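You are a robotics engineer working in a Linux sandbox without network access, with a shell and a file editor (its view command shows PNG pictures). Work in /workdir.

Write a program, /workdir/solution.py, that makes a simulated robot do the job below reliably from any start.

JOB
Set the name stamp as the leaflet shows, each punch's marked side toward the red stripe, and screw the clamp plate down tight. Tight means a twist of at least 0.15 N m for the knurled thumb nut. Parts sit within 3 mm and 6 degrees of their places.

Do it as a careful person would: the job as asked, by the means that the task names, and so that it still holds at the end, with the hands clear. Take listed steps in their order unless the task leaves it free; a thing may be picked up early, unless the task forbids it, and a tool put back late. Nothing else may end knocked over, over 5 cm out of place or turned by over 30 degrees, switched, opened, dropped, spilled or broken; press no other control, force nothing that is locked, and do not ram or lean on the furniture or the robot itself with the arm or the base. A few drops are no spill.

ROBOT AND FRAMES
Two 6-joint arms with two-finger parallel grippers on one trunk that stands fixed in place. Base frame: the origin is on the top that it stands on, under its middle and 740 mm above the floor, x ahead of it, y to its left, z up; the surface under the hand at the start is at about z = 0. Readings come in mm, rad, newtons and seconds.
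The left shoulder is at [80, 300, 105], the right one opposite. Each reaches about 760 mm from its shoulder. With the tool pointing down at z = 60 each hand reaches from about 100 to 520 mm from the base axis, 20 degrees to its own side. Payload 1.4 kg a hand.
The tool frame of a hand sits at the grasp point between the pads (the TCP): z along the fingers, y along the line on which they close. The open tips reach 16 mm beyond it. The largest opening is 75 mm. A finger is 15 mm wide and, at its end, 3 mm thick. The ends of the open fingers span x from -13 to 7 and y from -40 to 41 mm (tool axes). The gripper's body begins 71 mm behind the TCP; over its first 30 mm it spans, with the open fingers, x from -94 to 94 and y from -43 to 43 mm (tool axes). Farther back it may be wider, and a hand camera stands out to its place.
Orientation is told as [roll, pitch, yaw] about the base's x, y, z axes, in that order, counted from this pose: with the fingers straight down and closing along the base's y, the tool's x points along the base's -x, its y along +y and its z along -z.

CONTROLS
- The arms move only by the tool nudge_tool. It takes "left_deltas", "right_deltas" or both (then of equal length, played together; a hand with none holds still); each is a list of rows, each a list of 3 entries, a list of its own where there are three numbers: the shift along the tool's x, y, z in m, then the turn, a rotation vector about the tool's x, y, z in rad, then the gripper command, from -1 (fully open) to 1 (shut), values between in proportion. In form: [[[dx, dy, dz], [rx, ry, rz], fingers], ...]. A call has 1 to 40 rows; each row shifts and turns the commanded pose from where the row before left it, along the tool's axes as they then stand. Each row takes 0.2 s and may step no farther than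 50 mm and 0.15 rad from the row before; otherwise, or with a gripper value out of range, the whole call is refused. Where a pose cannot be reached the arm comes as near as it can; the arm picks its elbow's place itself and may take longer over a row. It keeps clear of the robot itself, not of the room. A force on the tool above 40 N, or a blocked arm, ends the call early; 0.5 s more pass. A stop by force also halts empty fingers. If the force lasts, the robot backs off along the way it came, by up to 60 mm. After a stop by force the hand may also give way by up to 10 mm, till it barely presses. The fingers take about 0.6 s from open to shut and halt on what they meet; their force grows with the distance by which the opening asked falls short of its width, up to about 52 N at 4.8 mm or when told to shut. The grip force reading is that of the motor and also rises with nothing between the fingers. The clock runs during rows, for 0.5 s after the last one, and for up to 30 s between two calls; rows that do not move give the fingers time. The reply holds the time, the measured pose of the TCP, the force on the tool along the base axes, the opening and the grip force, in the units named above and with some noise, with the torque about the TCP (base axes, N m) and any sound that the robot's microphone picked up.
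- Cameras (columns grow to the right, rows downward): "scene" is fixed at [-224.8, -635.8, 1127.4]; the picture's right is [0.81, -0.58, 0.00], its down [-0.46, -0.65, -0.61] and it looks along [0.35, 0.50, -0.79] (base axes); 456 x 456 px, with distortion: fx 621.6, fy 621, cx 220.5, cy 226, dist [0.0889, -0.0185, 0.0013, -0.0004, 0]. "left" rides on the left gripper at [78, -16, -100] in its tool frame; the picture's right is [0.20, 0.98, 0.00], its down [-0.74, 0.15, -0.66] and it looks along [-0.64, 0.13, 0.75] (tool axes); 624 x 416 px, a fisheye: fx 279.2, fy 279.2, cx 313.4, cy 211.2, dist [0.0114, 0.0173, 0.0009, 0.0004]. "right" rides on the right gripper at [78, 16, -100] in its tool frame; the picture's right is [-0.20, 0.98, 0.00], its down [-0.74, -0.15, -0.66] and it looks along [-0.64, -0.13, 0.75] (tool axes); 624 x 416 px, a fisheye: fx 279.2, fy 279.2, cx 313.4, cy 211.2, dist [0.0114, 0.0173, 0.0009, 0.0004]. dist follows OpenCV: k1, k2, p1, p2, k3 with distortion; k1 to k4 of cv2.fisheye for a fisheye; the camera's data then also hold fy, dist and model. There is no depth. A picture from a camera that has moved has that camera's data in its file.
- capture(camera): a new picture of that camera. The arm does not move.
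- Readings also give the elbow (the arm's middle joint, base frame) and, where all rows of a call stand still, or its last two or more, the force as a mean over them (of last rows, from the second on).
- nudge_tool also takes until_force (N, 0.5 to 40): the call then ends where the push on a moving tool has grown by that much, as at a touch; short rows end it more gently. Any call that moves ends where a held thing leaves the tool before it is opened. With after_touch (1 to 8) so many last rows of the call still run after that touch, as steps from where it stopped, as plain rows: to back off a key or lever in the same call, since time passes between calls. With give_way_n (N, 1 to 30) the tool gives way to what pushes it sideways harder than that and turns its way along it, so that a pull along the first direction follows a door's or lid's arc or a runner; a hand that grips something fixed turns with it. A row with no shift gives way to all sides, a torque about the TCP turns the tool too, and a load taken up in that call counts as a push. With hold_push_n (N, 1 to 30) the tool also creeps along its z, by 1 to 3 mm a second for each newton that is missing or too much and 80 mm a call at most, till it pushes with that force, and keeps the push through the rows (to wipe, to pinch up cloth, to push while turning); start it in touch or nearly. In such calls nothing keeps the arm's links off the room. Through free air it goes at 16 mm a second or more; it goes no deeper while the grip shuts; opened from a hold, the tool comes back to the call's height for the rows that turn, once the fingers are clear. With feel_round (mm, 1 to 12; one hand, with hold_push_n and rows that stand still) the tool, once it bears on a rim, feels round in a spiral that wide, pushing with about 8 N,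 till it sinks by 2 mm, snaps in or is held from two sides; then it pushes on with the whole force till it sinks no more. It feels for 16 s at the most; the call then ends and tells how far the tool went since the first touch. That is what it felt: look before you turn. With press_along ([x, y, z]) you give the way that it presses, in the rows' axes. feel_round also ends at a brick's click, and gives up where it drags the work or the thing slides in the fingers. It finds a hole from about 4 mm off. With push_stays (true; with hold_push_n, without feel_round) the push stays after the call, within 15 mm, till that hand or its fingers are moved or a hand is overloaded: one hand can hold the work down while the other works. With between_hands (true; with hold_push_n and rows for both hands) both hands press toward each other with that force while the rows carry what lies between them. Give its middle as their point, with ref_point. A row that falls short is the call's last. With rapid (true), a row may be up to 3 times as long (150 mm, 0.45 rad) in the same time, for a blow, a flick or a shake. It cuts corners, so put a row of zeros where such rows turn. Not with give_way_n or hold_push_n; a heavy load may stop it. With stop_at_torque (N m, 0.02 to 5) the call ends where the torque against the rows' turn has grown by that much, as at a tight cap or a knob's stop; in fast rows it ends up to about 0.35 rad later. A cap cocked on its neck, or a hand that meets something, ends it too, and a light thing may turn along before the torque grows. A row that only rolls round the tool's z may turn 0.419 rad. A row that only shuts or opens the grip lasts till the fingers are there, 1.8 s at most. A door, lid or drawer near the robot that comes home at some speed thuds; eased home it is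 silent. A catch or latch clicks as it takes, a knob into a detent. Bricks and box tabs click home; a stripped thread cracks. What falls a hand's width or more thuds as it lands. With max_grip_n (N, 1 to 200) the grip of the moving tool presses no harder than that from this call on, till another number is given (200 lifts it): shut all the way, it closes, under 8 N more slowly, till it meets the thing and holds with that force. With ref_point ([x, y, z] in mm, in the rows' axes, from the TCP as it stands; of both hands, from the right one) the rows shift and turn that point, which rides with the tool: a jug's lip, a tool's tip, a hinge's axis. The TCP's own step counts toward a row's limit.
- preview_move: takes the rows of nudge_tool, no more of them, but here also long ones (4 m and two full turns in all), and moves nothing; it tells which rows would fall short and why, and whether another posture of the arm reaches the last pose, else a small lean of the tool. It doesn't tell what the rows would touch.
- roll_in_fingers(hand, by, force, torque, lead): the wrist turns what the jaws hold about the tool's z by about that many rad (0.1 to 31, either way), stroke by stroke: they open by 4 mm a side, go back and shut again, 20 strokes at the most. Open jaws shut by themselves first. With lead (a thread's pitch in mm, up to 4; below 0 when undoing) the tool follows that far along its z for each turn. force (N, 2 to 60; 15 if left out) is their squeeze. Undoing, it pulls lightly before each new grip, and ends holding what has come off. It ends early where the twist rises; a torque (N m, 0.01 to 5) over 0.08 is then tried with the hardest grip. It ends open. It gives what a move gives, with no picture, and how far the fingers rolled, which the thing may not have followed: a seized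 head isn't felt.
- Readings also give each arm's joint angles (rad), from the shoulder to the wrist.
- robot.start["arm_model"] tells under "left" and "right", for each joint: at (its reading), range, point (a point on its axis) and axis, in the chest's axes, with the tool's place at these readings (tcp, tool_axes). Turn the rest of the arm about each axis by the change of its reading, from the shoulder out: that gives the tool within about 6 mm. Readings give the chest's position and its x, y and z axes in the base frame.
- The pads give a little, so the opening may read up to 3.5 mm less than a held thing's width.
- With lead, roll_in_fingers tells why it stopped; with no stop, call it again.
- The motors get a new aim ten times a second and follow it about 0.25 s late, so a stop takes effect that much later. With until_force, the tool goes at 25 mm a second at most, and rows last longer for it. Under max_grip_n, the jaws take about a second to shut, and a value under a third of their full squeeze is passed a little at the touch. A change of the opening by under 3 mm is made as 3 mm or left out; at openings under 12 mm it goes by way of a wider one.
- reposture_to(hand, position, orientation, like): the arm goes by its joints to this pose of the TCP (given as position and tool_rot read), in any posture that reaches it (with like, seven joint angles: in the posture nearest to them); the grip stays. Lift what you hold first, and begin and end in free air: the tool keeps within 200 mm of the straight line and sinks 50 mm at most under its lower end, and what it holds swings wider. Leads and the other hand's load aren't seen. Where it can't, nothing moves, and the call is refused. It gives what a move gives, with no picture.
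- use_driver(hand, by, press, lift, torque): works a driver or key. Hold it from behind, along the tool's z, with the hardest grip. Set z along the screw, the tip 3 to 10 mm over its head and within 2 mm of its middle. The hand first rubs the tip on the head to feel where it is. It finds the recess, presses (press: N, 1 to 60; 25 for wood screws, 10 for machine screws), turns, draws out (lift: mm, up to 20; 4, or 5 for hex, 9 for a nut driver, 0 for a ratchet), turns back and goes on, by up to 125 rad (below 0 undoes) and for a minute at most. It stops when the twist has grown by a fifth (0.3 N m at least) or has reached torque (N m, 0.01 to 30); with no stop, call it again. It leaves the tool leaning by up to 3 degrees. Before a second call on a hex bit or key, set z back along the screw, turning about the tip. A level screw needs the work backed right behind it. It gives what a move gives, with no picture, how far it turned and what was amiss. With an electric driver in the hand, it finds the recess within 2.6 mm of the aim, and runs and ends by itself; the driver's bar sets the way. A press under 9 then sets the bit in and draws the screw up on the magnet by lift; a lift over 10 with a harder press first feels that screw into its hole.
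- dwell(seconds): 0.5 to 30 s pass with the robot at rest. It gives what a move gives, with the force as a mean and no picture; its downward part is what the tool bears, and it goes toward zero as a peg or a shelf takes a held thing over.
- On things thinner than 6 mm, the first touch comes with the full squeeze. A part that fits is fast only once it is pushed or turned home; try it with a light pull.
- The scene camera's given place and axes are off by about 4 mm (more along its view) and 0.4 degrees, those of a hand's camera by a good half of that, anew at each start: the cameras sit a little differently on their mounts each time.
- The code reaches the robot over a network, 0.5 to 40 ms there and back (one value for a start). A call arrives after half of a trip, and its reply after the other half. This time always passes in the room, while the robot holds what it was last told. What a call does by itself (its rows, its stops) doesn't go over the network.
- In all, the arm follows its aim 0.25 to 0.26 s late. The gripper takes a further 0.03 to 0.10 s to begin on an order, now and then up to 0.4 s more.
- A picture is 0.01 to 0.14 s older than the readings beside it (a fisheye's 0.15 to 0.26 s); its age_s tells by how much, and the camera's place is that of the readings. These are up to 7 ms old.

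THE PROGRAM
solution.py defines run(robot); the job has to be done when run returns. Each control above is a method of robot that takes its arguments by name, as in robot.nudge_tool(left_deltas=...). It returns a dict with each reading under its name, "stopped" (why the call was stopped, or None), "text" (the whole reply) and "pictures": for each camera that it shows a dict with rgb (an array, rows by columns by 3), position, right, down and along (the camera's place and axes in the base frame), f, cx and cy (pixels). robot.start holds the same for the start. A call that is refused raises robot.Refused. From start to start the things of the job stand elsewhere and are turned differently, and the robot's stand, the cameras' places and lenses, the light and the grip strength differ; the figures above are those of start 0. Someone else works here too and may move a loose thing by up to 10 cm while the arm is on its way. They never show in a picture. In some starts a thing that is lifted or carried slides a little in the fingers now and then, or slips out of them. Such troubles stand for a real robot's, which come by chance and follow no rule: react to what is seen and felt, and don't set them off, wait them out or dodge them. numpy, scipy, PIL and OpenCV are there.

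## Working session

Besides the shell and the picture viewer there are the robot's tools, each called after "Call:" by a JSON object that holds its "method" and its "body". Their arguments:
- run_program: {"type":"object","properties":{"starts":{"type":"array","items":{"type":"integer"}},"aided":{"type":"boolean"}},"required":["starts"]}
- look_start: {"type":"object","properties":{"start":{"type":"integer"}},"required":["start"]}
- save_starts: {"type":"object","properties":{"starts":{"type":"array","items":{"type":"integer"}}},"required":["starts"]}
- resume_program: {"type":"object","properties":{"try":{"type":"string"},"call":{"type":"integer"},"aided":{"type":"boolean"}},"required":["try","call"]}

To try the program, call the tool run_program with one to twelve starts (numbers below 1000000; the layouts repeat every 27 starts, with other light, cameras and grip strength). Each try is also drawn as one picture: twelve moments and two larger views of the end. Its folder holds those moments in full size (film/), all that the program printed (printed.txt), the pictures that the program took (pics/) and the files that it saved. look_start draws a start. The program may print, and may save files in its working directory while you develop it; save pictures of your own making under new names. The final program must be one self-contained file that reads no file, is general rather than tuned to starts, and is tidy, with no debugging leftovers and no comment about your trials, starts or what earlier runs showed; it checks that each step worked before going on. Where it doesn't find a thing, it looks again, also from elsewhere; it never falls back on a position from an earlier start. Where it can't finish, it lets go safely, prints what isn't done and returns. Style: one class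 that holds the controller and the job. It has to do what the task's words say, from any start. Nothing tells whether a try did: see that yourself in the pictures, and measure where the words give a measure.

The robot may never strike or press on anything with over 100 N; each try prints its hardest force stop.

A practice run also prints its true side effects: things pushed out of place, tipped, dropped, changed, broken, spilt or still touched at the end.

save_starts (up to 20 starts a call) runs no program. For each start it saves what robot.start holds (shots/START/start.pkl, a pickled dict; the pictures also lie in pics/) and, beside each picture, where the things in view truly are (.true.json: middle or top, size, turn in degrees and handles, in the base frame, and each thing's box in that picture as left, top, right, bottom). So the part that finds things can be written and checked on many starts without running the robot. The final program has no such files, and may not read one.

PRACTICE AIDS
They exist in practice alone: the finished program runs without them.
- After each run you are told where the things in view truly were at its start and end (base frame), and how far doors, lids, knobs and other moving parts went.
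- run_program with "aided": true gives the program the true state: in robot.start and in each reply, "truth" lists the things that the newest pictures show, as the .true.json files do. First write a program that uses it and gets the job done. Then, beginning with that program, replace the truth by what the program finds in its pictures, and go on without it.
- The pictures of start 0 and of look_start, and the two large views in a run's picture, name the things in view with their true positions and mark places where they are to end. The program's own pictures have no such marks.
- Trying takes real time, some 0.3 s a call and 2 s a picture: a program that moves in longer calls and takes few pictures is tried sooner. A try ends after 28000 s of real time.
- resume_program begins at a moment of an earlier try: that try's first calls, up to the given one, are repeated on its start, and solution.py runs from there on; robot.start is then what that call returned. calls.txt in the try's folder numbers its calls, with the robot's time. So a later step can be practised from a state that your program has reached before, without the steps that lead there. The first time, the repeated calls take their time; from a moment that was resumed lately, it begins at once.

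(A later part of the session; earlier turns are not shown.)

```bash
cd /workdir && cat src/h_job.py; cat dev/sc4.py; cat dev/harness.py; cat dev/vw.py
```

```text
    # The job

    def survey(self):
        for arm in self.arms:
            self.park(arm)
        self.find_station()
        for arm in self.arms:
            self.calibrate(arm)
        self.look_over(np.zeros(2), 500)
        self.find_leaflet()
        self.note_strays(np.zeros(2), 500)
        self.surveyed = True

    def entry(self, seat, inset, height, tilt):
        """A punch over its pocket: its foot's leading corner lies so far inside the pocket's corner
        and so high over the rim, and the punch is tilted about that corner by a share of TILT."""
        shift = pose((*np.broadcast_to(inset, 2), POCKET_DEPTH + height))
        return self.pocket(*seat) @ shift @ about(-np.r_[FOOT[:2], 0], pose(turn=tilt * TILT))

    def seating_costs(self, seat, relief):
        """For each arm and grasp, how poorly it can set a punch into a pocket."""
        grasps = self.grasps["punch"]
        suited = ((abs(grasps.poses[:, 1, 1]) > 0.9) & (abs(grasps.leans - 15) <= 15)
                  & (grasps.drawbacks < 2))
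        tools = np.array([self.pocket(*seat), self.entry(seat, 3, 2.5, 1)])[:, None] @ grasps.poses
        finish = np.full((2, len(suited)), np.inf)
        for costs, arm in zip(finish, self.arms):
            costs[suited] = self.effort(arm, tools[:, suited]).max(0) + grasps.drawbacks[suited]
            self.add_crowding(costs, relief, tools[0], self.outline(arm, 11))
        return finish

    def set_punch(self, seat):
        arm = self.fetch("punch", LINES[seat[0]][1][seat[1]], partial(self.seating_costs, seat))
        punch = arm.held
        if arm.gap > 2 * SHANK[1] + 1:
            raise RuntimeError("the punch is not held by the broad sides of its shank")
        for inset in (3.2, 4.5, 2.5, 5.5):
            if self.insert(arm, seat, (min(inset, 3.2), inset)):
                punch.seat = seat
                return self.release(arm, self.pocket(*seat), 20)
        raise RuntimeError("the punch does not go into its pocket")

    def insert(self, arm, seat, inset):
        """Dips one corner of the punch's foot into the pocket, slides it into the pocket's corner,
        rights the punch and lowers it. Tells whether it reached the floor."""
        punch = arm.held

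        def at(inset, height, tilt):
            return self.entry(seat, inset, height, tilt) @ inv(punch.grasp)

        def state(tag):  # DBG
            now = inv(self.pocket(*seat)) @ self.tool(arm) @ punch.grasp  # DBG
            self.say("   " + tag, moved(now, [-np.r_[FOOT[:2], 0]])[0] + np.r_[FOOT[:2], -11], twist(now)[3:] * 57)  # DBG

        def off():
            return (inv(self.pocket(*seat)) @ self.tool(arm) @ punch.grasp)[:3, 3]

        self.lower_over(arm, at((-1, 1), 2.5, 1), at(inset, 2.5, 1), 0.8)
        state("over")  # DBG
        self.glide(arm, at(inset, -3.5, 1), step=1.5, free=False)
        state("dipped")  # DBG
        self.glide(arm, at(0, -3.5, 1), step=1, free=False, push=(-1.1, 1.1, -1))
        state("cornered")  # DBG
        self.glide(arm, at(0, -3.5, 0), step=3.5, free=False, push=(-0.9, 0.9, -1.2))
        state("upright")  # DBG
        if norm(off()[:2]) < 5.5:
            self.glide(arm, at(0, -15, 0), step=2, free=False)
        state("down")  # DBG
        self.check_grip(arm)
        return off()[2] < 3.5

    def check_lines(self):
        """Looks whether each punch stands in its pocket and shows its letter."""
        self.views, doubtful = [], [thing for thing in self.things if thing.seat]
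        for _ in range(3):
            self.inspect(np.array([punch.pose[:3, 3] + FACE_Z * Z for punch in doubtful]), need=0.3)
            doubtful = [punch for punch in doubtful if not any(
                place is not None and norm((place - punch.pose)[:3, 3]) < 4 for place in (
                    self.measure(view, punch) for view in self.close_views(punch.pose[:3, 3])))]
            if not doubtful:
                return
        self.lose(doubtful[0], "does not stand in its pocket")

    def lay_plate(self):
        self.check_lines()
        plate, goal, grasps = self.plate, self.holder @ pose(HOLDER_TOP * Z), self.grasps["plate"]
        unsuited = np.where((grasps.leans >= 15) & (grasps.drawbacks == 0), 0, np.inf)
        finish = np.array([self.effort(arm, goal @ grasps.poses) + unsuited for arm in self.arms])
        arm = self.fetch("plate", None, lambda relief: finish)

        def at(height, shift=(0, 0)):
            return pose((*shift, height)) @ goal @ inv(plate.grasp)

        def higher_end(place):
            return moved(inv(goal) @ place, [-STUD_Y * Y, STUD_Y * Y])[:, 2].max()

        def watch(view):
            if not self.watch_plate(view, arm):
                raise RuntimeError("the plate is not seen in the fingers")
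            return higher_end(plate.pose)

        watch(self.look(arm))
        for _ in range(5):
            watch(self.hover(arm, at(0)))
            self.descend(arm, at(23), within=0.6, lever=STUD_Y)
            self.glide(arm, at(15), step=1.5, free=False)
            circling = [at(15 - turn / 3, 2 * np.array([np.cos(turn), np.sin(turn)]))
                        for turn in np.linspace(0, 6 * np.pi, 30)]
            self.drive(arm, self.links_for(arm, np.array(circling), margin=0), free=False)
            if watch(self.look(arm)) < 13.5:
                self.glide(arm, at(1), step=2, free=False, push=(0, 0, -2))
                if watch(self.look(arm)) < 10:
                    break
        else:
            raise RuntimeError("the plate does not go over the punches and studs")
        self.release(arm, goal, 75)
        place, match = self.fit_plate([self.look(arm)], goal, (0.5, 0.5, 4, 0.02, 0.03, 0.005))
        self.say("   laid", twist(inv(goal) @ place) * [1, 1, 1, 57, 57, 57], "%.2f" % match)  # DBG
        if match < 0.5 or higher_end(place) > 8:
            self.lose(plate, "does not lie on the holder")
        plate.seat, self.plate_is_landmark = "holder", True

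    def stroke_of(self, arm, stud, grasp):
        """The stud's pose turned to where an arm's clockwise stroke begins, and its angle."""
        starts = stud @ turned(Z, -0.05 * np.arange(126))
        rolls = self.links_for(arm, starts @ pose(STUD_TOP * Z) @ grasp, margin=0.1)[:, 5]
        if np.isnan(rolls).all():
            return stud, 0.0
        first = np.nanargmin(rolls)
        return starts[first], 0.05 * (np.isnan(np.roll(rolls, -first)).argmax() - 1)

    def stroke_costs(self, stud, leans):
        """For each arm and each lean of the hand, how poorly it can turn a nut on the stud."""
        grasps = hand_poses(8 * Z, 0, leans, 10)
        spans = np.array([[self.stroke_of(arm, stud, grasp)[1] for grasp in grasps]
                          for arm in self.arms])
        return np.where(spans > 1, 5 * (4.2 - spans) + leans / 5, np.inf)

    def screw_nut(self, side):
        stud, grasps = self.holder @ pose((0, side * STUD_Y, 0)), self.grasps["nut"]
        costs = self.stroke_costs(stud, NUT_LEANS)
        if not any(thing.seat == side for thing in self.things):
            finish = np.full((2, len(grasps.leans)), np.inf)
            for lean, cost in zip(NUT_LEANS, costs.T):
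                finish[:, (grasps.leans == lean) & (grasps.drawbacks == 0)] = cost[:, None]
            self.start_nut(self.fetch("nut", None, lambda relief: finish), stud, side)
        arm, lean = lowest(costs)
        nut = next(thing for thing in self.things if thing.seat == side)
        self.tighten(self.arms[arm], nut, stud, hand_poses(9 * Z, 0, NUT_LEANS[lean], 10))
        self.tight.append(side)

    def twirl(self, arm, grasp, start, heights, angles, step, **options):
        """Turns the tool clockwise about a stud, between two heights of the nut and two angles."""
        way = np.linspace(*np.c_[heights, angles], int(abs(angles[1] - angles[0]) / step) + 2)[1:]
        tools = start @ pose(np.outer(way[:, 0], Z), np.outer(-way[:, 1], Z)) @ grasp
        self.drive(arm, self.links_for(arm, tools, margin=-0.1), free=False, **options)

    def start_nut(self, arm, stud, side):
        """Sets the held nut on a stud and turns it till a light pull shows that it is on."""
        nut = arm.held
        grasp = inv(nut.grasp)
        start, span = self.stroke_of(arm, stud, grasp)
        over = start @ pose((STUD_TOP + 2.5) * Z) @ grasp
        for _ in range(3):
            self.lower_over(arm, over, over, 0.6)
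            self.say("   over stud", (inv(start) @ nut.pose)[:3, 3])  # DBG
            self.glide(arm, pose(-6.5 * Z) @ over, step=1.5, free=False)
            self.say("   on stud", (inv(start) @ nut.pose)[:3, 3])  # DBG
            self.twirl(arm, grasp, start, (STUD_TOP - 4, STUD_TOP - 5), (0, span), 0.135)
            self.say("   turned", (inv(start) @ nut.pose)[:3, 3])  # DBG
            turned_on = self.tool(arm)
            self.glide(arm, pose(7.5 * Z) @ turned_on, step=2, free=False)
            self.say("   pulled", (inv(start) @ nut.pose)[:3, 3], arm.gap)  # DBG
            self.check_grip(arm)
            if (self.tool(arm) - turned_on)[2, 3] < 3:
                self.glide(arm, turned_on, step=3, free=False)
                nut.seat = side
                return self.release(arm, stud @ pose(THREAD_START * Z), OPENING["nut"])
        # Both faces look alike, but only one takes the thread.
        nut.pose, nut.grasp = overturned(nut.pose), overturned(nut.grasp)
        raise RuntimeError("the nut does not catch the thread, and is to be turned over")

    def tighten(self, arm, nut, stud, grasp):
        """Runs a nut down stroke by stroke, then makes sure of the twist that it bears."""
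        start, span = self.stroke_of(arm, stud, grasp)
        bottom, snug = HOLDER_TOP + PLATE_THICK, False

        def angle():
            return (1 - heading(inv(start) @ self.tool(arm) @ inv(grasp))) % (2 * np.pi) - 1

        arm.opening = OPENING["nut"]
        around = start @ pose(nut.pose[2, 3] * Z) @ grasp
        self.hover(arm, around)
        self.descend(arm, self.above(arm, around), within=2.0)
        if self.descend(arm, around, within=1.5):
            raise RuntimeError("the fingers do not get down around the nut")
        for _ in range(int(70 / span)):
            height, first = nut.pose[2, 3], 0.2 * span * snug
            self.twirl(arm, grasp, start, (height, height), (angle(), first), 0.4, rapid=True)
            around = start @ pose(height * Z, -first * Z) @ grasp
            self.settle(arm, around, 1.2, lever=0)
            if norm((self.tool(arm) - around)[:3, 3]) > 5:
                raise RuntimeError("the fingers do not stay around the nut")
            self.say("   regrip", "%.1f" % height, (inv(start) @ self.tool(arm) @ inv(grasp))[:3, 3])  # DBG
            self.grip(arm, 0)
            if abs(arm.gap - 2 * NUT_RADIUS) > 3.5:
                self.grip(arm, OPENING["nut"])
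                self.lose(nut, "is not on its stud")
            try:
                if snug and self.bears_twist(arm, grasp, start, height, first):
                    return
                snug = False
                self.twirl(arm, grasp, start, (height, height - span * THREAD / (2 * np.pi)),
                           (angle(), span), 0.3, rapid=True, stop_at_torque=0.25)
            except RuntimeError as trouble:
                self.say("   ", trouble)  # DBG
                snug = True
            finally:
                self.say("   stroke", "%.2f" % angle(), (inv(start) @ self.tool(arm) @ inv(grasp))[:3, 3], arm.reply[arm.name + "_wrist_torque"], arm.gap)  # DBG
                nut.pose[2, 3] = max(height - (angle() - first) * THREAD / (2 * np.pi), bottom)
                self.grip(arm, OPENING["nut"])
            if arm.astray:
                self.resync(arm)
        raise RuntimeError("the nut does not get tight")

    def bears_twist(self, arm, grasp, start, height, first):
        """Turns on slowly. Tells whether the nut resists with more than the twist that is asked
        for and the wrist's friction together."""
        borne = 0.0
        for angle in first + np.arange(0, 0.6, 0.1):
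            self.twirl(arm, grasp, start, (height, height), (angle, angle + 0.1), 0.03)
            self.say("   twist", "%.1f" % angle, arm.reply[arm.name + "_wrist_torque"])  # DBG
            borne = max(borne, arm.reply[arm.name + "_wrist_torque"][2] - WRIST_FRICTION)
            if borne > TIGHT + 0.1:
                break
        return borne > TIGHT

    def open_steps(self):
        """What is left to do, in its order: the words for each step, and its function."""
        taken = [thing.seat for thing in self.things]
        steps = [] if self.surveyed else [("the survey of the table", self.survey)]
        steps += [(f"punch {index + 1} of line {row + 1}", partial(self.set_punch, (row, index)))
                  for row, index in SEATS if (row, index) not in taken]
        steps += [] if self.plate.seat else [("the clamp plate", self.lay_plate)]
        return steps + [(f"the {arm.name} nut", partial(self.screw_nut, arm.side))
                        for arm in self.arms if arm.side not in self.tight]

    def attempt(self, task, *actions):
        """Does a step of the job. Tells whether it went without trouble."""
        try:
            for action in actions:
                action()
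        except (RuntimeError, self.robot.Refused) as trouble:
            print(f"Trouble with {task}: {trouble}.")
            self.say("TROUBLE", task, trouble)  # DBG
            return False
        return True

    def clear_hands(self):
        for arm in sorted(self.arms, key=lambda arm: arm.parked):
            self.park(arm)

    def work(self):
        for arm in self.arms:
            self.mount_camera(arm)
        for _ in range(70):
            if not self.open_steps() or self.troubles > 7:
                break
            task, step = self.open_steps()[0]
            self.troubles = 0 if self.attempt(task, self.recover, step) else self.troubles + 1
        for _ in range(4):
            if self.attempt("clearing the hands", self.empty_hands, self.clear_hands):
                break
        if self.open_steps():
            print("Not done: " + ", ".join(task for task, _ in self.open_steps()) + ".")


def run(robot):
    StampSetter(robot).work()


class Sabotage(Dev):
    """drops the plate at various places, with all punches seated"""
    done = 0

    def fetch(s, kind, letter, finish):
        arm = super().fetch(kind, letter, finish)
        if kind == "plate" and s.done < 3:
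            r = np.random.default_rng(int(abs(s.robot.start["left_position"][0]) * 10) + s.done)
            xy = np.array([[-55, -22, 12][s.done] + r.uniform(-17, 17), r.uniform(-15, 15)])
            s.done += 1
            s.hover(arm, pose(np.r_[xy - arm.held.pose[:2, 3], 0]) @ s.tool(arm))
            s.say("SABOTAGE", arm.held.kind, arm.held.pose[:3, 3])
            s.grip(arm, 75)
            s.troubles = 0
            raise RuntimeError("sabotage")
        return arm


Scenario, LIMIT = Sabotage, 2600


# ---- development harness ----
import sys, os, pickle, time, traceback, json, resource
np.set_printoptions(precision=2, suppress=True, linewidth=250)


class Proxy:
    def __init__(s, robot, n=0):
        s.r, s.n, s.start, s.Refused, s.clock, s.truth = robot, n, robot.start, robot.Refused, 0, None

    def __getattr__(s, name):
        f = getattr(s.r, name)

        def call(**k):
            s.n += 1
            if s.clock > LIMIT:
                raise TimeoutError("time limit of the harness")
            r = f(**k)
            s.clock = r.get("clock", s.clock)
            if r.get("truth"):
                s.truth = r["truth"]
            for line in r["text"].split("\n"):
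                if "sound" in line or "heard" in line or "out of reach" in line or "stopped" in line:
                    print("%d %.0f   !! %s" % (s.n, s.clock, line[:200]), file=open("log.txt", "a"))
            return r
        return call


class Dev(StampSetter):
    count = -1

    def say(s, *a):
        print(getattr(s.robot, "n", 0), "%.0f" % getattr(s.robot, "clock", 0), *a, file=open("log.txt", "a"))

    def look(s, arm):
        v = super().look(arm)
        if not v.sure or norm(v.fit.six[:3]) > 5 or v.fit.share < .7:
            s.say("   view", arm.name, "sure" if v.sure else "UNSURE", "%.2f" % v.fit.share, v.fit.good.sum(), v.fit.six * [1, 1, 1, 57, 57, 57])
        pickle.dump((s.robot.n, arm.name, v.pose, s.tool(arm), arm.gap, s.robot.truth, s.base, arm.held and arm.held.grasp), open("views.pkl", "ab"))
        return v

    def learn_lead(s, arm, joints):
        pickle.dump((s.robot.n, arm.name, arm.aim.copy(), arm.q.copy(), arm.way.copy(), joints.copy(), sys._getframe(2).f_code.co_name, arm.held and arm.held.kind), open("leads.pkl", "ab"))
        super().learn_lead(arm, joints)

    def attempt(s, task, *a):
        s.count += 1
        state = {k: v for k, v in s.__dict__.items() if k not in ("robot", "views", "patterns", "grasps", "mount_camera")}
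        state["arms"] = [SimpleNamespace(**{**arm.__dict__, "window": SimpleNamespace(lens={k: v for k, v in arm.window.lens.items() if k != "rgb"}, margin=arm.window.margin)}) for arm in s.arms]
        pickle.dump(state, open("ck_%02d_%d.pkl" % (s.count, s.robot.n), "wb"))
        s.say("==", task, "real %.0f cpu %.0f MB %d" % (time.time() - T0, time.process_time(), resource.getrusage(0).ru_maxrss // 1024))
        return super().attempt(task, *a)


T0 = time.time()


def run(robot):
    try:
        if RESUME:
            s = Scenario.__new__(Scenario)
            s.__dict__.update(pickle.load(open(RESUME, "rb")))
            s.robot, s.views = Proxy(robot, int(RESUME[:-4].split("_")[-1])), []
            s.patterns, s.grasps = s.letter_patterns(), {kind: grasps_of(kind) for kind in OPENING}
            s.count -= 1
            s.mount_camera = lambda arm: None
        else:
            s = Scenario(Proxy(robot))
        s.work()
        s.say("END real %.0f cpu %.0f" % (time.time() - T0, time.process_time()))
    except TimeoutError:
        print("cut by the harness")
    except Exception:
        print(traceback.format_exc(), file=open("log.txt", "a"))
        raise


Scenario, LIMIT, RESUME = Dev, 3800, None
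import sys,pickle,glob,json,time; sys.path[:0]=['/workdir/dev','/workdir']
from job import *
import cam
from PIL import Image
np.set_printoptions(precision=2,suppress=True,linewidth=220)
class Q(StampSetter):
    def say(s,*a): print(*a)
def load_views(run):
    out={}; f=open(f'/workdir/runs/{run}/views.pkl','rb')
    while True:
        try: r=pickle.load(f); out[r[0]]=r
        except EOFError: return out
def picture(run,n,name):
    caps=[int(l.split()[0]) for l in open(f'/workdir/runs/{run}/calls.txt') if 'capture' in l]
    fs=sorted((f for f in glob.glob(f'/workdir/runs/{run}/pics/*.png') if not f.split('/')[-1].startswith('000')),key=lambda f:int(f.split('/')[-1].split('_')[0]))
    f=fs[caps.index(n)-len(caps)][:-4]; assert f.endswith(name),(f,len(fs),len(caps)); p=json.load(open(f+'.json')); p['rgb']=np.array(Image.open(f+'.png').convert('RGB')); return p
def state(run,k=None):
    fs=sorted(glob.glob(f'/workdir/runs/{run}/ck_*')); f=fs[-1 if k is None else k]
    j=Q.__new__(Q); j.__dict__.update(pickle.load(open(f,'rb'))); j.patterns=j.letter_patterns(); j.grasps={k:grasps_of(k) for k in OPENING}; j.views=[]; j.rec=load_views(run); j.run=run; return j
def view(j,n):
    _,name,place,tool,gap,truth,base,*g=j.rec[n]; arm=j.arms[name=='right']; arm.gap=gap
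    v=j.new_view(picture(j.run,n,name),place,arm); v.tool,v.truth,v.arm,v.n,v.grasp=tool,truth,arm,n,(g or [None])[0]; return v
def crop(v,at,r=45,s=3,pts=(),img=None,text=None):
    u=project(v,np.array([at],float))[0].round().astype(int) if len(at)==3 else np.array(at); u=np.clip(u,0,(623,415))
    im=(255*(v.lens['rgb']/255.)**.7).astype(np.uint8) if img is None else img
    if im.ndim==2: im=np.dstack([np.clip(im,0,255).astype(np.uint8)]*3)
    im=np.pad(im,((r,r),(r,r),(0,0)))[u[1]:u[1]+2*r,u[0]:u[0]+2*r]; im=cv2.resize(im,None,fx=s,fy=s,interpolation=cv2.INTER_CUBIC)
    for P,c in zip(pts,((255,0,0),(0,255,255),(255,255,0))):
        for q in (project(v,P)-u+r+.5)*s: cv2.circle(im,tuple(np.clip(q,-999,9999).astype(int)),0 if s<4 else 1,c,-1)
    cv2.putText(im,text or str(v.n),(3,14),0,.5,(255,255,0),1); return im
def whole(v,pts=(),s=1):
    im=cv2.resize((255*(v.lens['rgb']/255.)**.7).astype(np.uint8),None,fx=s,fy=s,interpolation=cv2.INTER_AREA)
    for P,c in zip(pts,((255,0,0),(0,255,255),(255,255,0))):
        for q in project(v,P)*s: cv2.circle(im,tuple(np.clip(q,-999,9999).astype(int)),0,c,-1)
    cv2.putText(im,str(v.n),(3,14),0,.5,(255,255,0),1); return im
if __name__=='__main__':
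    j=state(sys.argv[1]); ns=[n for n in j.rec if any((int(a.split('-')[0])<=n<=int(a.split('-')[-1])) for a in sys.argv[4:])]
    if sys.argv[2]=='tip': cam.save('a',cam.grid([crop(v,moved(v.tool,[10*Z])[0],70,2) for v in (view(j,n) for n in ns)],int(sys.argv[3])))
    else: cam.save('a',cam.grid([whole(view(j,n),s=float(sys.argv[2])) for n in ns],int(sys.argv[3])))
```

```bash
cd /workdir && awk '$1>=640 && $1<=730' runs/031_start111/log.txt | cut -c1-260; echo ------; awk '$1>=1055 && $1<=1180' runs/031_start114/log.txt | cut -c1-260
```

```text
642 1127    measure plate [-0.09 -0.5  -0.    0.   -0.   -0.09] 0.96
644 1131    at grasp [ 0.79 -0.66  0.5   0.35  0.42 -0.02]
645 1133    holds 55.4 [ 1.51 -0.16  1.13  0.31  0.36 -0.12]
648 1137 SABOTAGE plate [ 1.94  6.42 50.24]
649 1138 TROUBLE the clamp plate sabotage
649 1138 == the clamp plate real 1373 cpu 74 MB 344
675 1179   find plate 3 [-20.    5.   19.4   0.    0.    0. ] [-18.16   5.45  20.37  -0.08 -23.36   0.  ] [0.9  0.58 0.47 0.45 0.52 0.79 0.9  0.6  0.45 0.41 0.54 0.79 0.9  0.52 0.35 0.31 0.52 0.79 0.9  0.46 0.31 0.31 0.43 0.79]
679 1185    measure letter I [ 0.7  -0.31  0.    0.    0.   -0.06] 0.97
679 1185    measure letter R [ 0.51 -0.38  0.    0.    0.    0.77] 0.97
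679 1185    measure letter A [ 1.12 -0.33  0.    0.    0.    0.41] 0.96
679 1185    measure letter D [ 0.36 -0.23  0.    0.    0.   -0.5 ] 0.74
679 1185    measure letter R [-0.27  0.03  0.    0.    0.    0.41] 0.96
679 1185    measure letter A [-0.28 -0.15  0.    0.    0.   -0.58] 0.98
679 1185    measure letter S [ 0.57 -0.3   0.    0.    0.    0.62] 0.97
679 1185    measure letter V [ 0.55 -0.19  0.    0.    0.   -0.17] 0.96
679 1185    measure letter S [-0.21  0.05  0.    0.    0.    0.41] 0.98
679 1185    measure letter S [-0.26  0.07  0.    0.    0.    0.15] 0.97
679 1185    measure letter H [ 0.71 -0.38  0.    0.    0.   -0.13] 0.96
679 1185    measure letter A [ 0.68  0.04  0.    0.    0.   -0.23] 0.97
679 1185    measure letter B [0.64 0.23 0.   0.   0.   0.2 ] 0.93
679 1185   plan plate [-18.   5.] 35.7 right 5.0 10.25 -> [-85. -25.] [0. 0. 1.] 1 3
683 1191    measure plate [ 0.37 -0.02  0.   -0.    0.    0.17] 0.94
688 1198    at grasp [-0.17  1.52  0.34  0.06  0.2   0.18]
690 1201 TROUBLE the clamp plate the plate was missed by the fingers
690 1201 == the clamp plate real 1461 cpu 79 MB 344
693 1207    view right sure 0.66 145 [-0.81  0.28  0.19 -0.06  0.07 -0.15]
697 1212    view right sure 0.69 114 [ 0.24 -0.2   0.38 -0.04 -0.17  0.16]
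705 1224    view right sure 0.63 90 [-0.41 -0.13  0.14 -0.15 -0.04  0.03]
709 1229    view right sure 0.62 85 [ 0.36 -0.28 -0.16  0.17  0.1   0.19]
713 1234    view right sure 0.62 94 [-0.47  0.4   0.2  -0.04  0.18 -0.06]
715 1243   find plate 3 [-23.    8.   19.4   0.    0.    0. ] [-20.37   8.19  20.11  -0.15 -19.68  -0.2 ] [0.99 0.67 0.59 0.52 0.59 0.85 0.99 0.62 0.58 0.51 0.57 0.85 0.99 0.6  0.54 0.41 0.56 0.85 0.99 0.59 0.32 0.32 0.52 0.85]
715 1243   plan A [58.  6.] 7.2 direct right 15.0 3.0
717 1251    measure letter A [-2.19  4.39  0.    0.    0.   13.76] 0.3
717 1251    measure outline punch A [10.79 -3.84  0.    0.    0.   -0.62] 0.48
720 1256    at grasp [ 0.96 -0.31 -0.02  0.23  0.09 -0.04]
722 1258 TROUBLE the clamp plate the punch was missed by the fingers
722 1258 == the clamp plate real 1534 cpu 85 MB 344
725 1264    view right sure 0.67 122 [-0.92 -0.05 -0.27  0.18  0.14  0.03]
------
1057 1982    at grasp [-0.01 -0.48  0.17  0.03 -0.06 -0.05]
1058 1983    holds 55.5 [-0.15 -0.29  0.08 -0.06 -0.05  0.07]
1061 1987 SABOTAGE plate [-5.04  7.91 50.56]
1062 1988 TROUBLE the clamp plate sabotage
1062 1988 == the clamp plate real 2200 cpu 168 MB 367
1088 2042   find plate 3 [-20.    5.   19.4   0.    0.    0. ] [-17.89   6.57  20.55  -0.07 -22.78  -0.01] [0.99 0.99 0.4  0.38 0.84 0.84 0.99 0.99 0.4  0.38 0.84 0.84 0.99 0.99 0.38 0.35 0.84 0.84 0.99 0.99 0.55 0.47 0.84 0.84]
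1090 2046    measure letter I [ 0.13 -0.23  0.    0.    0.    1.57] 0.97
1090 2046    measure letter S [0.34 0.3  0.   0.   0.   0.22] 0.94
1090 2046    measure letter V [-0.25 -0.35  0.    0.    0.    1.46] 0.97
1090 2046    measure letter R [ 0.11  0.23  0.    0.    0.   -0.05] 0.96
1090 2046    measure letter S [ 0.05 -0.2   0.    0.    0.    0.25] 0.95
1090 2046    measure letter B [-0.04  0.26  0.    0.    0.   -0.1 ] 0.95
1090 2046    measure letter H [ 0.47 -0.47  0.    0.    0.   -0.08] 0.94
1090 2046    measure letter S [ 0.    0.28  0.    0.    0.   -0.05] 0.95
1090 2046    measure letter A [-0.05  0.18  0.    0.    0.   -0.42] 0.96
1090 2046    measure letter R [-0.15 -0.22  0.    0.    0.    1.46] 0.97
1090 2046    measure letter A [ 0.52 -0.29  0.    0.    0.   -0.67] 0.96
1090 2046    measure letter D [-0.28 -0.35  0.    0.    0.    1.19] 0.96
1090 2046    measure letter A [0.01 0.33 0.   0.   0.   0.  ] 0.95
1090 2046   plan plate [-18.   7.] 33.5 left 0.0 10.25 -> [-85.   0.] [0. 0. 1.] 1 3
1094 2054    measure plate [-0.14 -0.04  0.   -0.   -0.   -0.23] 0.96
1097 2059    at grasp [-0.42 -0.62 -0.13  0.14 -0.2   0.19]
1099 2062 TROUBLE the clamp plate the plate was missed by the fingers
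1099 2062 == the clamp plate real 2264 cpu 175 MB 367
1126 2124   find plate 3 [-23.    5.   19.4   0.    0.    0. ] [-20.6    4.51  20.1   -0.08 -21.53   0.  ] [0.98 0.98 0.35 0.34 0.83 0.83 0.98 0.98 0.35 0.34 0.83 0.83 0.98 0.98 0.26 0.23 0.83 0.83 0.98 0.64 0.44 0.38 0.52 0.83]
1130 2132    measure letter I [ 0.44 -0.3   0.    0.    0.    0.45] 0.99
1130 2132    measure letter S [ 0.59  0.37  0.    0.    0.   -0.81] 0.96
1130 2132    measure letter V [ 0.07 -0.41  0.    0.    0.    0.63] 0.99
1130 2132    measure letter R [0.35 0.24 0.   0.   0.   0.45] 0.97
1130 2132    measure letter S [ 0.23 -0.13  0.    0.    0.   -0.99] 0.94
1130 2132    measure letter B [0.21 0.22 0.   0.   0.   0.47] 0.97
1130 2132    measure letter H [-0.14 -0.26  0.    0.    0.    0.64] 0.97
1130 2132    measure letter S [-0.19  0.4   0.    0.    0.   -1.93] 0.96
1130 2132    measure letter A [ 0.09  0.19  0.    0.    0.   -0.09] 0.97
1130 2132    measure letter R [ 0.07 -0.16  0.    0.    0.    1.72] 0.97
1130 2132    measure letter A [-0.26 -0.21  0.    0.    0.    0.46] 0.97
1130 2132    measure letter D [ 0.06 -0.46  0.    0.    0.    0.13] 0.98
1130 2132    measure letter A [ 0.21  0.16  0.    0.    0.   -0.  ] 0.97
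1130 2132   plan plate [-21.   5.] inf direct left 0
1130 2132   rescue plate [-21.7    4.51  22.89] 12.5 left 270.04028658549174 5.0 6.0 21.645787901193895
1134 2146    measure plate [-0.11 -0.2   0.   -0.   -0.   -0.01] 0.95
1136 2150    at grasp [-0.05  0.19 -0.06  0.07 -0.14  0.01]
1137 2152    holds 15.9 [-0.15  0.28  0.03 -0.04 -0.13  0.01]
1141 2156    plate in hand [ 0.31  0.54  0.3  -0.35  0.03 -0.15] 0.90 at [-51.4    5.03  33.44  -0.17 -20.86  -0.42]
1143 2161    put [-1.76  1.92  6.38]
1167 2201   find plate 3 [-26.    5.   19.4   0.    0.    0. ] [-21.26   6.    24.5    0.01  -9.54   0.28] [0.97 0.97 0.41 0.39 0.84 0.84 0.97 0.97 0.42 0.39 0.84 0.84 0.97 0.97 0.42 0.39 0.84 0.84 0.97 0.97 0.42 0.39 0.84 0.84]
1167 2201   plan plate [-21.   6.] 23.6 left 0.0 7.25 -> [-85. -25.] [0. 0. 1.] 1 3
1171 2210    measure plate [-0.01  0.    0.   -0.   -0.    0.03] 0.96
1174 2215    at grasp [-0.88  0.45 -0.49 -0.12 -0.09  0.15]
1175 2216    holds 55.5 [-0.97  0.43 -0.29 -0.06 -0.13  0.03]
1179 2221    plate in hand [ 0.09  0.25 -0.82  0.12  0.   -0.19] 0.80 at [-116.92  -23.13   20.92    0.7     0.41   -0.25]
```

```bash
cd /workdir && awk '$1>=550 && $1<=820' runs/031_start110/log.txt | cut -c1-220; echo ------; awk '$1>=590 && $1<=710' runs/031_start125/log.txt | grep -v "rescue plate" | cut -c1-260
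```

```text
550 1015    holds 55.4 [-0.18 -0.43  0.87  0.1  -0.06  0.19]
553 1019 SABOTAGE plate [-6.83 11.53 53.37]
554 1020 TROUBLE the clamp plate sabotage
554 1020 == the clamp plate real 1182 cpu 70 MB 358
580 1063   find plate 3 [-20.   11.   19.4   0.    0.    0. ] [-20.04  10.37  20.69   0.08 -22.35  -0.  ] [0.99 0.99 0.66 0.57 0.85 0.85 0.99 0.99 0.62 0.53 0.85 0.85 0.99 0.98 0.61 0.5  0.85 0.85 0.37 0.99 0.33 0.34 0.8
584 1068    measure letter R [0.33 0.03 0.   0.   0.   0.31] 0.97
584 1068    measure letter I [0.6  0.15 0.   0.   0.   0.7 ] 0.96
584 1068    measure letter D [0.39 0.35 0.   0.   0.   0.71] 0.97
584 1068    measure letter A [0.4  0.11 0.   0.   0.   0.05] 0.98
584 1068    measure letter H [ 0.7   0.37  0.    0.    0.   -0.31] 0.97
584 1068    measure letter A [ 1.02  0.11  0.    0.    0.   -0.94] 0.85
584 1068    measure letter S [ 0.81  0.22  0.    0.    0.   -0.36] 0.97
584 1068    measure letter S [0.77 0.38 0.   0.   0.   0.29] 0.98
584 1068    measure letter B [0.33 0.08 0.   0.   0.   0.08] 0.97
584 1068    measure letter S [ 0.37  0.21  0.    0.    0.   -0.73] 0.95
584 1068    measure letter A [ 0.75 -0.04  0.    0.    0.    0.27] 0.98
584 1068    measure letter R [ 0.56 -0.02  0.    0.    0.    0.49] 0.97
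584 1068    measure letter V [0.45 0.18 0.   0.   0.   0.61] 0.96
584 1068   plan plate [-20.  10.] inf direct left -30.0 0.0
584 1068   rescue plate [-21.19  10.37  23.46] 11.3 left 270.0012260110061 5.0 0.0 22.470125683377763
587 1075    measure plate [-0.18 -0.34  0.    0.   -0.   -0.41] 0.95
589 1079    at grasp [-0.23 -0.43 -1.28 -0.03 -0.16  0.42]
590 1080    holds 16.1 [-0.14 -0.44 -1.19 -0.12 -0.15 -0.2 ]
593 1084    plate in hand [-0.67  0.35 -0.42 -0.28  0.03  0.53] 0.88 at [-51.13  10.96  34.56   0.   -22.1    0.02]
595 1088    put [-0.3   0.69  0.03]
621 1130   find plate 3 [-23.   14.   19.4   0.    0.    0. ] [-20.41  11.31  19.89  -0.06 -21.47   0.02] [0.98 0.3  0.39 0.36 0.29 0.82 0.98 0.97 0.4  0.37 0.83 0.82 0.98 0.98 0.26 0.34 0.82 0.82 0.98 0.97 0.4  0.39 0.8
621 1130   plan plate [-20.  11.] inf direct left -30.0 0.0
621 1130   rescue plate [-21.51  11.31  22.68] 11.5 left 270.0554332848657 10.0 0.0 21.577990854743465
624 1138    measure plate [-0.13  0.32  0.    0.   -0.   -0.12] 0.95
627 1143    at grasp [-0.74 -0.23  0.05  0.06 -0.22 -0.18]
628 1144    holds 16.1 [-1.12 -0.22  0.12  0.09 -0.22 -0.07]
631 1148    plate in hand [-0.22  0.11  0.09 -0.03  0.03  0.19] 0.90 at [-53.36  12.88  30.98   0.55 -20.43   0.18]
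633 1152    put [-0.31  0.09 -0.87]
659 1194   find plate 3 [-23.   11.   19.4   0.    0.    0. ] [-20.54  11.11  20.06  -0.07 -21.44   0.01] [0.98 0.3  0.4  0.37 0.28 0.82 0.98 0.98 0.39 0.37 0.83 0.82 0.98 0.98 0.23 0.31 0.82 0.82 0.98 0.29 0.38 0.35 0.2
659 1194   plan plate [-21.  11.] inf direct left -30.0 0.0
659 1194   rescue plate [-21.64  11.11  22.85] 12.5 left 270.0473603857563 25.0 0.0 21.556224694708156
662 1201    measure plate [-0.08 -0.1   0.    0.    0.   -0.1 ] 0.96
665 1206    at grasp [-0.42  0.51 -0.55 -0.11  0.19  0.06]
666 1208    holds 16.1 [-0.37  1.38 -0.63 -0.21 -0.    0.24]
669 1212    plate in hand [ 1.94  0.24  1.28 -0.37 -0.16 -0.03] 0.83 at [-52.08  13.85  33.51   0.24 -20.71  -0.39]
671 1217    put [-0.3   1.7   6.27]
697 1262   find plate 3 [-20.    8.   19.4   0.    0.    0. ] [-20.07   9.01  19.66   0.01 -21.52   0.02] [0.99 0.28 0.43 0.41 0.26 0.84 0.99 0.99 0.43 0.41 0.84 0.84 0.99 0.99 0.24 0.39 0.84 0.84 0.99 0.99 0.23 0.19 0.8
697 1262   plan plate [-20.   9.] inf direct left -30.0 0.0
697 1262   rescue plate [-21.18   9.01  22.45] 11.5 left 270.03899190919293 0.0 0.0 21.636955201033512
700 1270    measure plate [ 0.17 -0.58  0.    0.   -0.    0.01] 0.94
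703 1275    at grasp [ 0.83 -0.67  1.09  0.13  0.13 -0.03]
704 1276    holds 16.4 [ 0.83 -0.69  1.1   0.25  0.02 -0.15]
707 1280    plate in hand [-0.39  1.21  0.81 -0.41  0.01 -0.06] 0.90 at [-50.21   8.25  35.17  -0.71 -21.31  -0.34]
709 1284    put [-0.72 -0.78  0.73]
736 1332   find plate 3 [-23.    8.   19.4   0.    0.    0. ] [-20.58   7.16  19.8   -0.18 -21.39   0.05] [0.98 0.98 0.35 0.36 0.83 0.83 0.98 0.98 0.4  0.39 0.83 0.83 0.98 0.98 0.34 0.39 0.83 0.83 0.98 0.58 0.51 0.48 0.4
736 1332   plan plate [-21.   7.] inf direct left -30.0 0.0
736 1332   rescue plate [-21.68   7.17  22.6 ] 11.4 right 90.0971807785738 15.0 0.0 21.500803054751366
739 1337    measure plate [ 0.07 -0.29  0.    0.    0.   -0.15] 0.95
742 1342    at grasp [ 0.02  0.31  0.54  0.05  0.09 -0.12]
743 1344    holds 16.4 [-0.49 -0.37  0.6   0.13  0.03 -0.22]
747 1348    plate in hand [ 0.71 -0.36 -0.61  0.14  0.02 -0.09] 0.88 at [-51.06   4.66  30.67  -0.73 -20.93  -0.2 ]
749 1353    put [ 0.12 -0.6  -0.49]
774 1398   find plate 1 [-23.    8.   19.4   0.    0.    0. ] [-20.79   7.04  19.97   0.11 -21.98  -0.06] [0.96 0.64 0.64 0.58 0.59 0.82 0.96 0.79 0.61 0.51 0.64 0.82 0.96 0.96 0.56 0.47 0.82 0.82 0.72 0.62 0.42 0.39 0.5
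774 1398   plan plate [-21.   7.] 36.6 left 0.0 10.25 -> [-85.   0.] [0. 0. 1.] 1 3
778 1403    measure plate [0.36 0.05 0.   0.   0.   0.21] 0.96
780 1407    at grasp [ 0.32 -0.65 -0.02  0.05 -0.    0.11]
782 1410 TROUBLE the clamp plate the plate was missed by the fingers
782 1410 == the clamp plate real 1686 cpu 99 MB 372
789 1420    view left sure 0.64 101 [-0.1   0.07  0.44 -0.01 -0.07  0.18]
797 1433    view left sure 0.67 92 [ 0.09 -0.52 -0.77 -0.02 -0.   -0.06]
803 1440    view left sure 0.64 95 [-0.71  0.07  1.03 -0.07 -0.02  0.09]
805 1443   find plate 3 [-23.   -1.   19.4   0.    0.    0. ] [-20.7   -1.93  20.01  -0.76 -20.     0.13] [0.98 0.98 0.49 0.46 0.84 0.84 0.98 0.98 0.49 0.47 0.84 0.84 0.98 0.98 0.5  0.47 0.84 0.84 0.98 0.98 0.31 0.32 0.8
809 1449    measure letter R [-1.71  5.56  0.    0.    0.   -2.09] 0.97
809 1449    measure letter R [-1.47  6.05  0.    0.    0.   -2.77] 0.96
809 1449    measure letter I [-0.13  3.98  0.    0.    0.   -2.72] 0.98
809 1449    measure letter D [-0.34  3.39  0.    0.    0.   -2.51] 0.98
809 1449    measure letter A [-1.41  6.33  0.    0.    0.   -3.31] 0.98
809 1449    measure letter A [-1.25  6.88  0.    0.    0.   -3.25] 0.98
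809 1449    measure letter H [ 0.27  8.9   0.    0.    0.   -2.85] 0.98
809 1449    measure letter H [0.43 7.55 0.   0.   0.   3.74] 0.41
809 1449    measure letter A [ 7.31 -8.52  0.    0.    0.    7.85] 0.43
809 1449    measure outline punch A [-0.32 11.18  0.    0.    0.   -1.04] 0.44
809 1449    measure letter S [-1.12  7.6   0.    0.    0.   -2.09] 0.97
809 1449    measure letter S [-1.2   8.16  0.    0.    0.   -2.14] 0.83
809 1449    measure letter S [ 0.25  7.85  0.    0.    0.   -2.53] 0.98
809 1449    measure letter S [-0.23  3.72  0.    0.    0.   -2.26] 0.39
809 1449    measure outline punch S [0.53 9.31 0.   0.   0.   0.35] 0.38
809 1449    measure letter B [-1.43  4.55  0.    0.    0.   -2.27] 0.97
809 1449    measure letter B [-1.06  4.93  0.    0.    0.   -2.91] 0.96
809 1449    measure letter S [-1.95  3.81  0.    0.    0.   -2.79] 0.31
809 1449    measure outline punch S [-1.2   8.81  0.    0.    0.   -3.13] 0.53
809 1449    measure letter S [-0.37  0.95  0.    0.    0.   11.21] 0.25
809 1449    measure outline punch S [-1.01  9.68  0.    0.    0.   -3.13] 0.43
809 1449    measure letter A [ 0.24  6.74  0.    0.    0.   -3.21] 0.99
809 1449    measure letter A [ 0.45  7.36  0.    0.    0.   -3.73] 0.97
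809 1449    measure letter R [-0.06  5.98  0.    0.    0.   -0.67] 0.98
809 1449    measure letter R [ 0.22  6.6   0.    0.    0.   -0.63] 0.96
809 1449    measure letter V [-0.18  4.87  0.    0.    0.   -3.42] 0.99
809 1449    measure letter V [ 0.15  5.29  0.    0.    0.   -4.2 ] 0.98
813 1454    measure letter R [-0.67  5.93  0.    0.    0.   -2.31] 0.97
813 1454    measure letter R [-1.71  5.56  0.    0.    0.   -2.09] 0.97
813 1454    measure letter R [-1.76  5.83  0.    0.    0.   -1.67] 0.98
813 1454    measure letter A [-0.47  6.83  0.    0.    0.   -2.8 ] 0.96
813 1454    measure letter A [-1.41  6.33  0.    0.    0.   -3.31] 0.98
813 1454    measure letter A [-1.5   6.74  0.    0.    0.   -2.84] 0.97
813 1454    measure letter H [ 8.08 -0.45  0.    0.    0.   18.88] 0.34
813 1454    measure outline punch H [-0.39  9.52 -0.    0.    0.   -4.69] 0.54
813 1454    measure letter H [ 0.27  8.9   0.    0.    0.   -2.85] 0.98
813 1454    measure letter H [0.22 7.95 0.   0.   0.   1.43] 0.53
813 1454    measure letter A [-6.34  1.11  0.    0.    0.   21.29] 0.34
813 1454    measure outline punch A [ 0.92 10.64 -0.    0.    0.   -1.19] 0.51
813 1454    measure letter A [-9.83  0.94  0.    0.    0.    0.34] 0.39
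813 1454    measure outline punch A [ 0.1  10.83  0.    0.    0.   -2.91] 0.49
813 1454    measure letter A [ 7.31 -8.52  0.    0.    0.    7.85] 0.43
813 1454    measure outline punch A [-1.66  0.41 -0.    0.    0.   -6.65] 0.34
813 1454    measure letter S [0.48 3.77 0.   0.   0.   8.3 ] 0.47
813 1454    measure outline punch S [-0.57  8.09  0.    0.    0.   -3.39] 0.6
813 1454    measure letter S [-1.12  7.6   0.    0.    0.   -2.09] 0.97
813 1454    measure letter S [-1.63  4.07  0.    0.    0.   -1.92] 0.31
813 1454    measure outline punch S [-1.63  9.17  0.    0.    0.   -2.47] 0.5
813 1454    measure letter S [0.81 3.92 0.   0.   0.   2.41] 0.35
813 1454    measure outline punch S [ 1.21  8.33  0.    0.    0.   -3.56] 0.63
813 1454    measure letter S [ 0.25  7.85  0.    0.    0.   -2.53] 0.98
813 1454    measure letter S [ 0.13  3.96  0.    0.    0.   -4.68] 0.45
813 1454    measure outline punch S [ 0.44  8.76  0.    0.    0.   -1.73] 0.49
813 1454    measure letter B [-0.4   4.88  0.    0.    0.   -3.61] 0.97
813 1454    measure letter B [-1.43  4.55  0.    0.    0.   -2.27] 0.97
813 1454    measure letter B [-1.5   4.85  0.    0.    0.   -1.98] 0.97
813 1454    measure letter S [-1.95  3.81  0.    0.    0.   -2.79] 0.31
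813 1454    measure outline punch S [-1.01  1.98  0.    0.    0.    1.99] 0.39
813 1454    measure letter A [ 1.16  7.17  0.    0.    0.   -2.36] 0.98
813 1454    measure letter A [ 0.24  6.74  0.    0.    0.   -3.21] 0.99
813 1454    measure letter A [ 0.21  7.08  0.    0.    0.   -3.14] 0.97
813 1454    measure letter R [ 0.97  6.34  0.    0.    0.   -1.75] 0.97
813 1454    measure letter R [-0.06  5.98  0.    0.    0.   -0.67] 0.98
813 1454    measure letter R [-0.13  6.35  0.    0.    0.   -1.25] 0.96
813 1454    measure letter V [ 0.85  5.23  0.    0.    0.   -3.41] 0.98
813 1454    measure letter V [-0.18  4.87  0.    0.    0.   -3.42] 0.99
813 1454    measure letter V [-0.24  5.15  0.    0.    0.   -3.39] 0.97
817 1461    view left sure 0.64 93 [-0.16 -0.07  0.45 -0.1   0.12  0.16]
817 1461    measure letter R [-1.95  5.28  0.    0.    0.   -2.49] 0.97
817 1461    measure letter R [-0.67  5.93  0.    0.    0.   -2.31] 0.97
817 1461    measure letter R [-1.71  5.56  0.    0.    0.   -2.09] 0.97
817 1461    measure letter A [-1.74  6.2   0.    0.    0.   -3.  ] 0.98
817 1461    measure letter A [-0.47  6.83  0.    0.    0.   -2.8 ] 0.96
817 1461    measure letter A [-1.41  6.33  0.    0.    0.   -3.31] 0.98
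817 1461    measure letter H [ 8.08 -0.45  0.    0.    0.   18.88] 0.34
817 1461    measure outline punch H [-0.32  9.5  -0.    0.    0.   -4.44] 0.54
817 1461    measure letter H [ 0.27  8.9   0.    0.    0.   -2.85] 0.98
817 1461    measure letter H [1.55 7.32 0.   0.   0.   4.15] 0.29
817 1461    measure letter S [0.48 3.77 0.   0.   0.   8.3 ] 0.47
817 1461    measure outline punch S [-0.78  7.9   0.    0.    0.   -4.29] 0.6
817 1461    measure letter S [-1.12  7.6   0.    0.    0.   -2.09] 0.97
817 1461    measure letter S [-1.47  7.35  0.    0.    0.   -2.68] 0.97
817 1461    measure letter S [0.81 3.92 0.   0.   0.   2.41] 0.35
817 1461    measure outline punch S [ 1.11  8.4   0.    0.    0.   -2.69] 0.62
817 1461    measure letter S [1.61 4.02 0.   0.   0.   2.39] 0.48
817 1461    measure outline punch S [ 0.84  8.51  0.    0.    0.   -4.28] 0.46
817 1461    measure letter S [-0.1   7.68  0.    0.    0.   -2.48] 0.97
817 1461    measure letter B [-1.77  4.35  0.    0.    0.   -2.99] 0.98
817 1461    measure letter B [-0.4   4.88  0.    0.    0.   -3.61] 0.97
817 1461    measure letter B [-1.43  4.55  0.    0.    0.   -2.27] 0.97
817 1461    measure letter A [ 1.16  7.17  0.    0.    0.   -2.36] 0.98
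817 1461    measure letter A [ 1.27  7.05  0.    0.    0.   -3.34] 0.97
817 1461    measure letter A [-0.14  6.57  0.    0.    0.   -2.65] 0.98
817 1461    measure letter R [ 0.97  6.34  0.    0.    0.   -1.75] 0.97
817 1461    measure letter R [ 1.    6.2   0.    0.    0.   -2.28] 0.97
817 1461    measure letter R [-0.41  5.84  0.    0.    0.   -1.52] 0.97
817 1461    measure letter V [ 0.95  5.    0.    0.    0.   -2.88] 0.97
817 1461    measure letter V [-0.45  4.64  0.    0.    0.   -2.33] 0.98
817 1461    measure letter V [ 0.85  5.23  0.    0.    0.   -3.41] 0.98
817 1461 TROUBLE the clamp plate the punch does not stand in its pocket
817 1461 == punch 2 of line 2 real 1748 cpu 113 MB 372
819 1465    view left sure 0.69 120 [ 0.45  0.18  0.5  -0.16 -0.03  0.21]
------
590 1058    at grasp [ 0.47  0.27 -1.04  0.12 -0.21  0.02]
591 1059    holds 55.5 [ 0.45  0.34 -0.11  0.12 -0.09  0.02]
594 1063 SABOTAGE plate [-1.47 -6.34 51.07]
595 1064 TROUBLE the clamp plate sabotage
595 1064 == the clamp plate real 1244 cpu 72 MB 369
621 1101   find plate 3 [-215.  -229.    19.4    0.     0.     0. ] [-191.94 -226.71    8.96  -41.63  -38.41 -163.26] [0.06 0.05 0.16 0.17 0.05 0.05 0.04 0.03 0.09 0.1  0.05 0.06 0.02 0.03 0.03 0.04 0.04 0.03 0.02 0.04 0.06 0.06 0.04 0.02]
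621 1101   find plate 3 [-1.47 -6.34 51.07 -0.9   0.39 -0.31] [  2.68  -6.91  33.13   0.26 -36.97  -0.13] [0.44 0.44 0.33 0.33 0.4  0.4  0.89 0.43 0.33 0.39 0.39 0.76 0.89 0.38 0.34 0.39 0.39 0.76 0.89 0.28 0.3  0.34 0.27 0.76]
621 1101   plan plate [ 3. -7.] inf direct left -30.0 0.0
621 1101 TROUBLE the clamp plate the plate can't be reached
621 1101 == the clamp plate real 1290 cpu 77 MB 369
647 1144   find plate 3 [ 4.  -7.  19.4  0.   0.   0. ] [  2.73  -6.85  33.34   0.18 -36.88  -0.06] [0.92 0.52 0.27 0.28 0.47 0.81 0.92 0.48 0.36 0.32 0.44 0.81 0.92 0.43 0.26 0.27 0.41 0.81 0.92 0.31 0.24 0.25 0.35 0.81]
647 1144   plan plate [ 3. -7.] inf direct left -30.0 0.0
647 1144 TROUBLE the clamp plate the plate can't be reached
647 1144 == the clamp plate real 1343 cpu 81 MB 369
672 1185   find plate 3 [-212.   -253.     19.4     0.      0.      3.98] [-188.86 -244.5     8.44   16.24   -0.19  178.14] [0.05 0.25 0.24 0.24 0.25 0.05 0.06 0.04 0.07 0.1  0.04 0.07 0.03 0.04 0.06 0.05 0.04 0.04 0.05 0.05 0.06 0.06 0.05 0.05]
672 1185   find plate 3 [  2.73  -6.85  33.34   0.18 -36.88  -0.06] [  2.48  -6.4   33.8    0.11 -37.3   -0.02] [0.35 0.45 0.3  0.28 0.42 0.31 0.99 0.43 0.29 0.27 0.42 0.87 0.99 0.42 0.32 0.3  0.41 0.87 0.99 0.32 0.3  0.3  0.3  0.87]
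672 1185   plan plate [ 2. -6.] 6.7 direct right 5.0 4.0
675 1197    measure plate [ 0.02 -1.4   0.   -0.    0.   -0.07] 0.96
678 1202    at grasp [ 0.14 -0.23  0.63  0.11 -0.18 -0.48]
680 1204 TROUBLE the clamp plate the plate was missed by the fingers
680 1204 == the clamp plate real 1430 cpu 86 MB 369
705 1241   find plate 3 [-215.  -229.    19.4    0.     0.     0. ] [-191.79 -230.02    8.06  -33.36  -42.25 -161.71] [0.05 0.02 0.18 0.19 0.02 0.03 0.04 0.01 0.02 0.02 0.02 0.03 0.03 0.02 0.02 0.02 0.02 0.03 0.03 0.02 0.02 0.02 0.02 0.04]
705 1241   find plate 3 [  2.49  -7.79  33.81   0.14 -37.3   -0.09] [  3.18  -6.71  40.98  -0.77 -36.     0.4 ] [0.21 0.25 0.28 0.28 0.21 0.19 0.27 0.24 0.22 0.21 0.22 0.21 0.26 0.24 0.22 0.2  0.22 0.2  0.28 0.25 0.23 0.2  0.21 0.27]
705 1241   find plate 3 [30.  0.  0.  0.  0.  0.] [ 33.84  -3.42  18.2    1.81 -10.38   0.4 ] [0.41 0.4  0.29 0.28 0.35 0.37 0.42 0.41 0.25 0.25 0.36 0.37 0.42 0.42 0.25 0.26 0.36 0.37 0.24 0.41 0.25 0.25 0.37 0.22]
705 1241 TROUBLE the clamp plate the plate is not found
705 1241 == the clamp plate real 1488 cpu 92 MB 369
```

```bash
cd /workdir && python3 dev/vw.py 031_start125 0.6 3 670-705 && ls runs/031_start125/film | tail -3; grep -n "plate" runs/031_start125/*.txt | grep -v "log.txt\|printed" | head
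```

```text
09_978s.png
10_1148s.png
11_1353s.png
```

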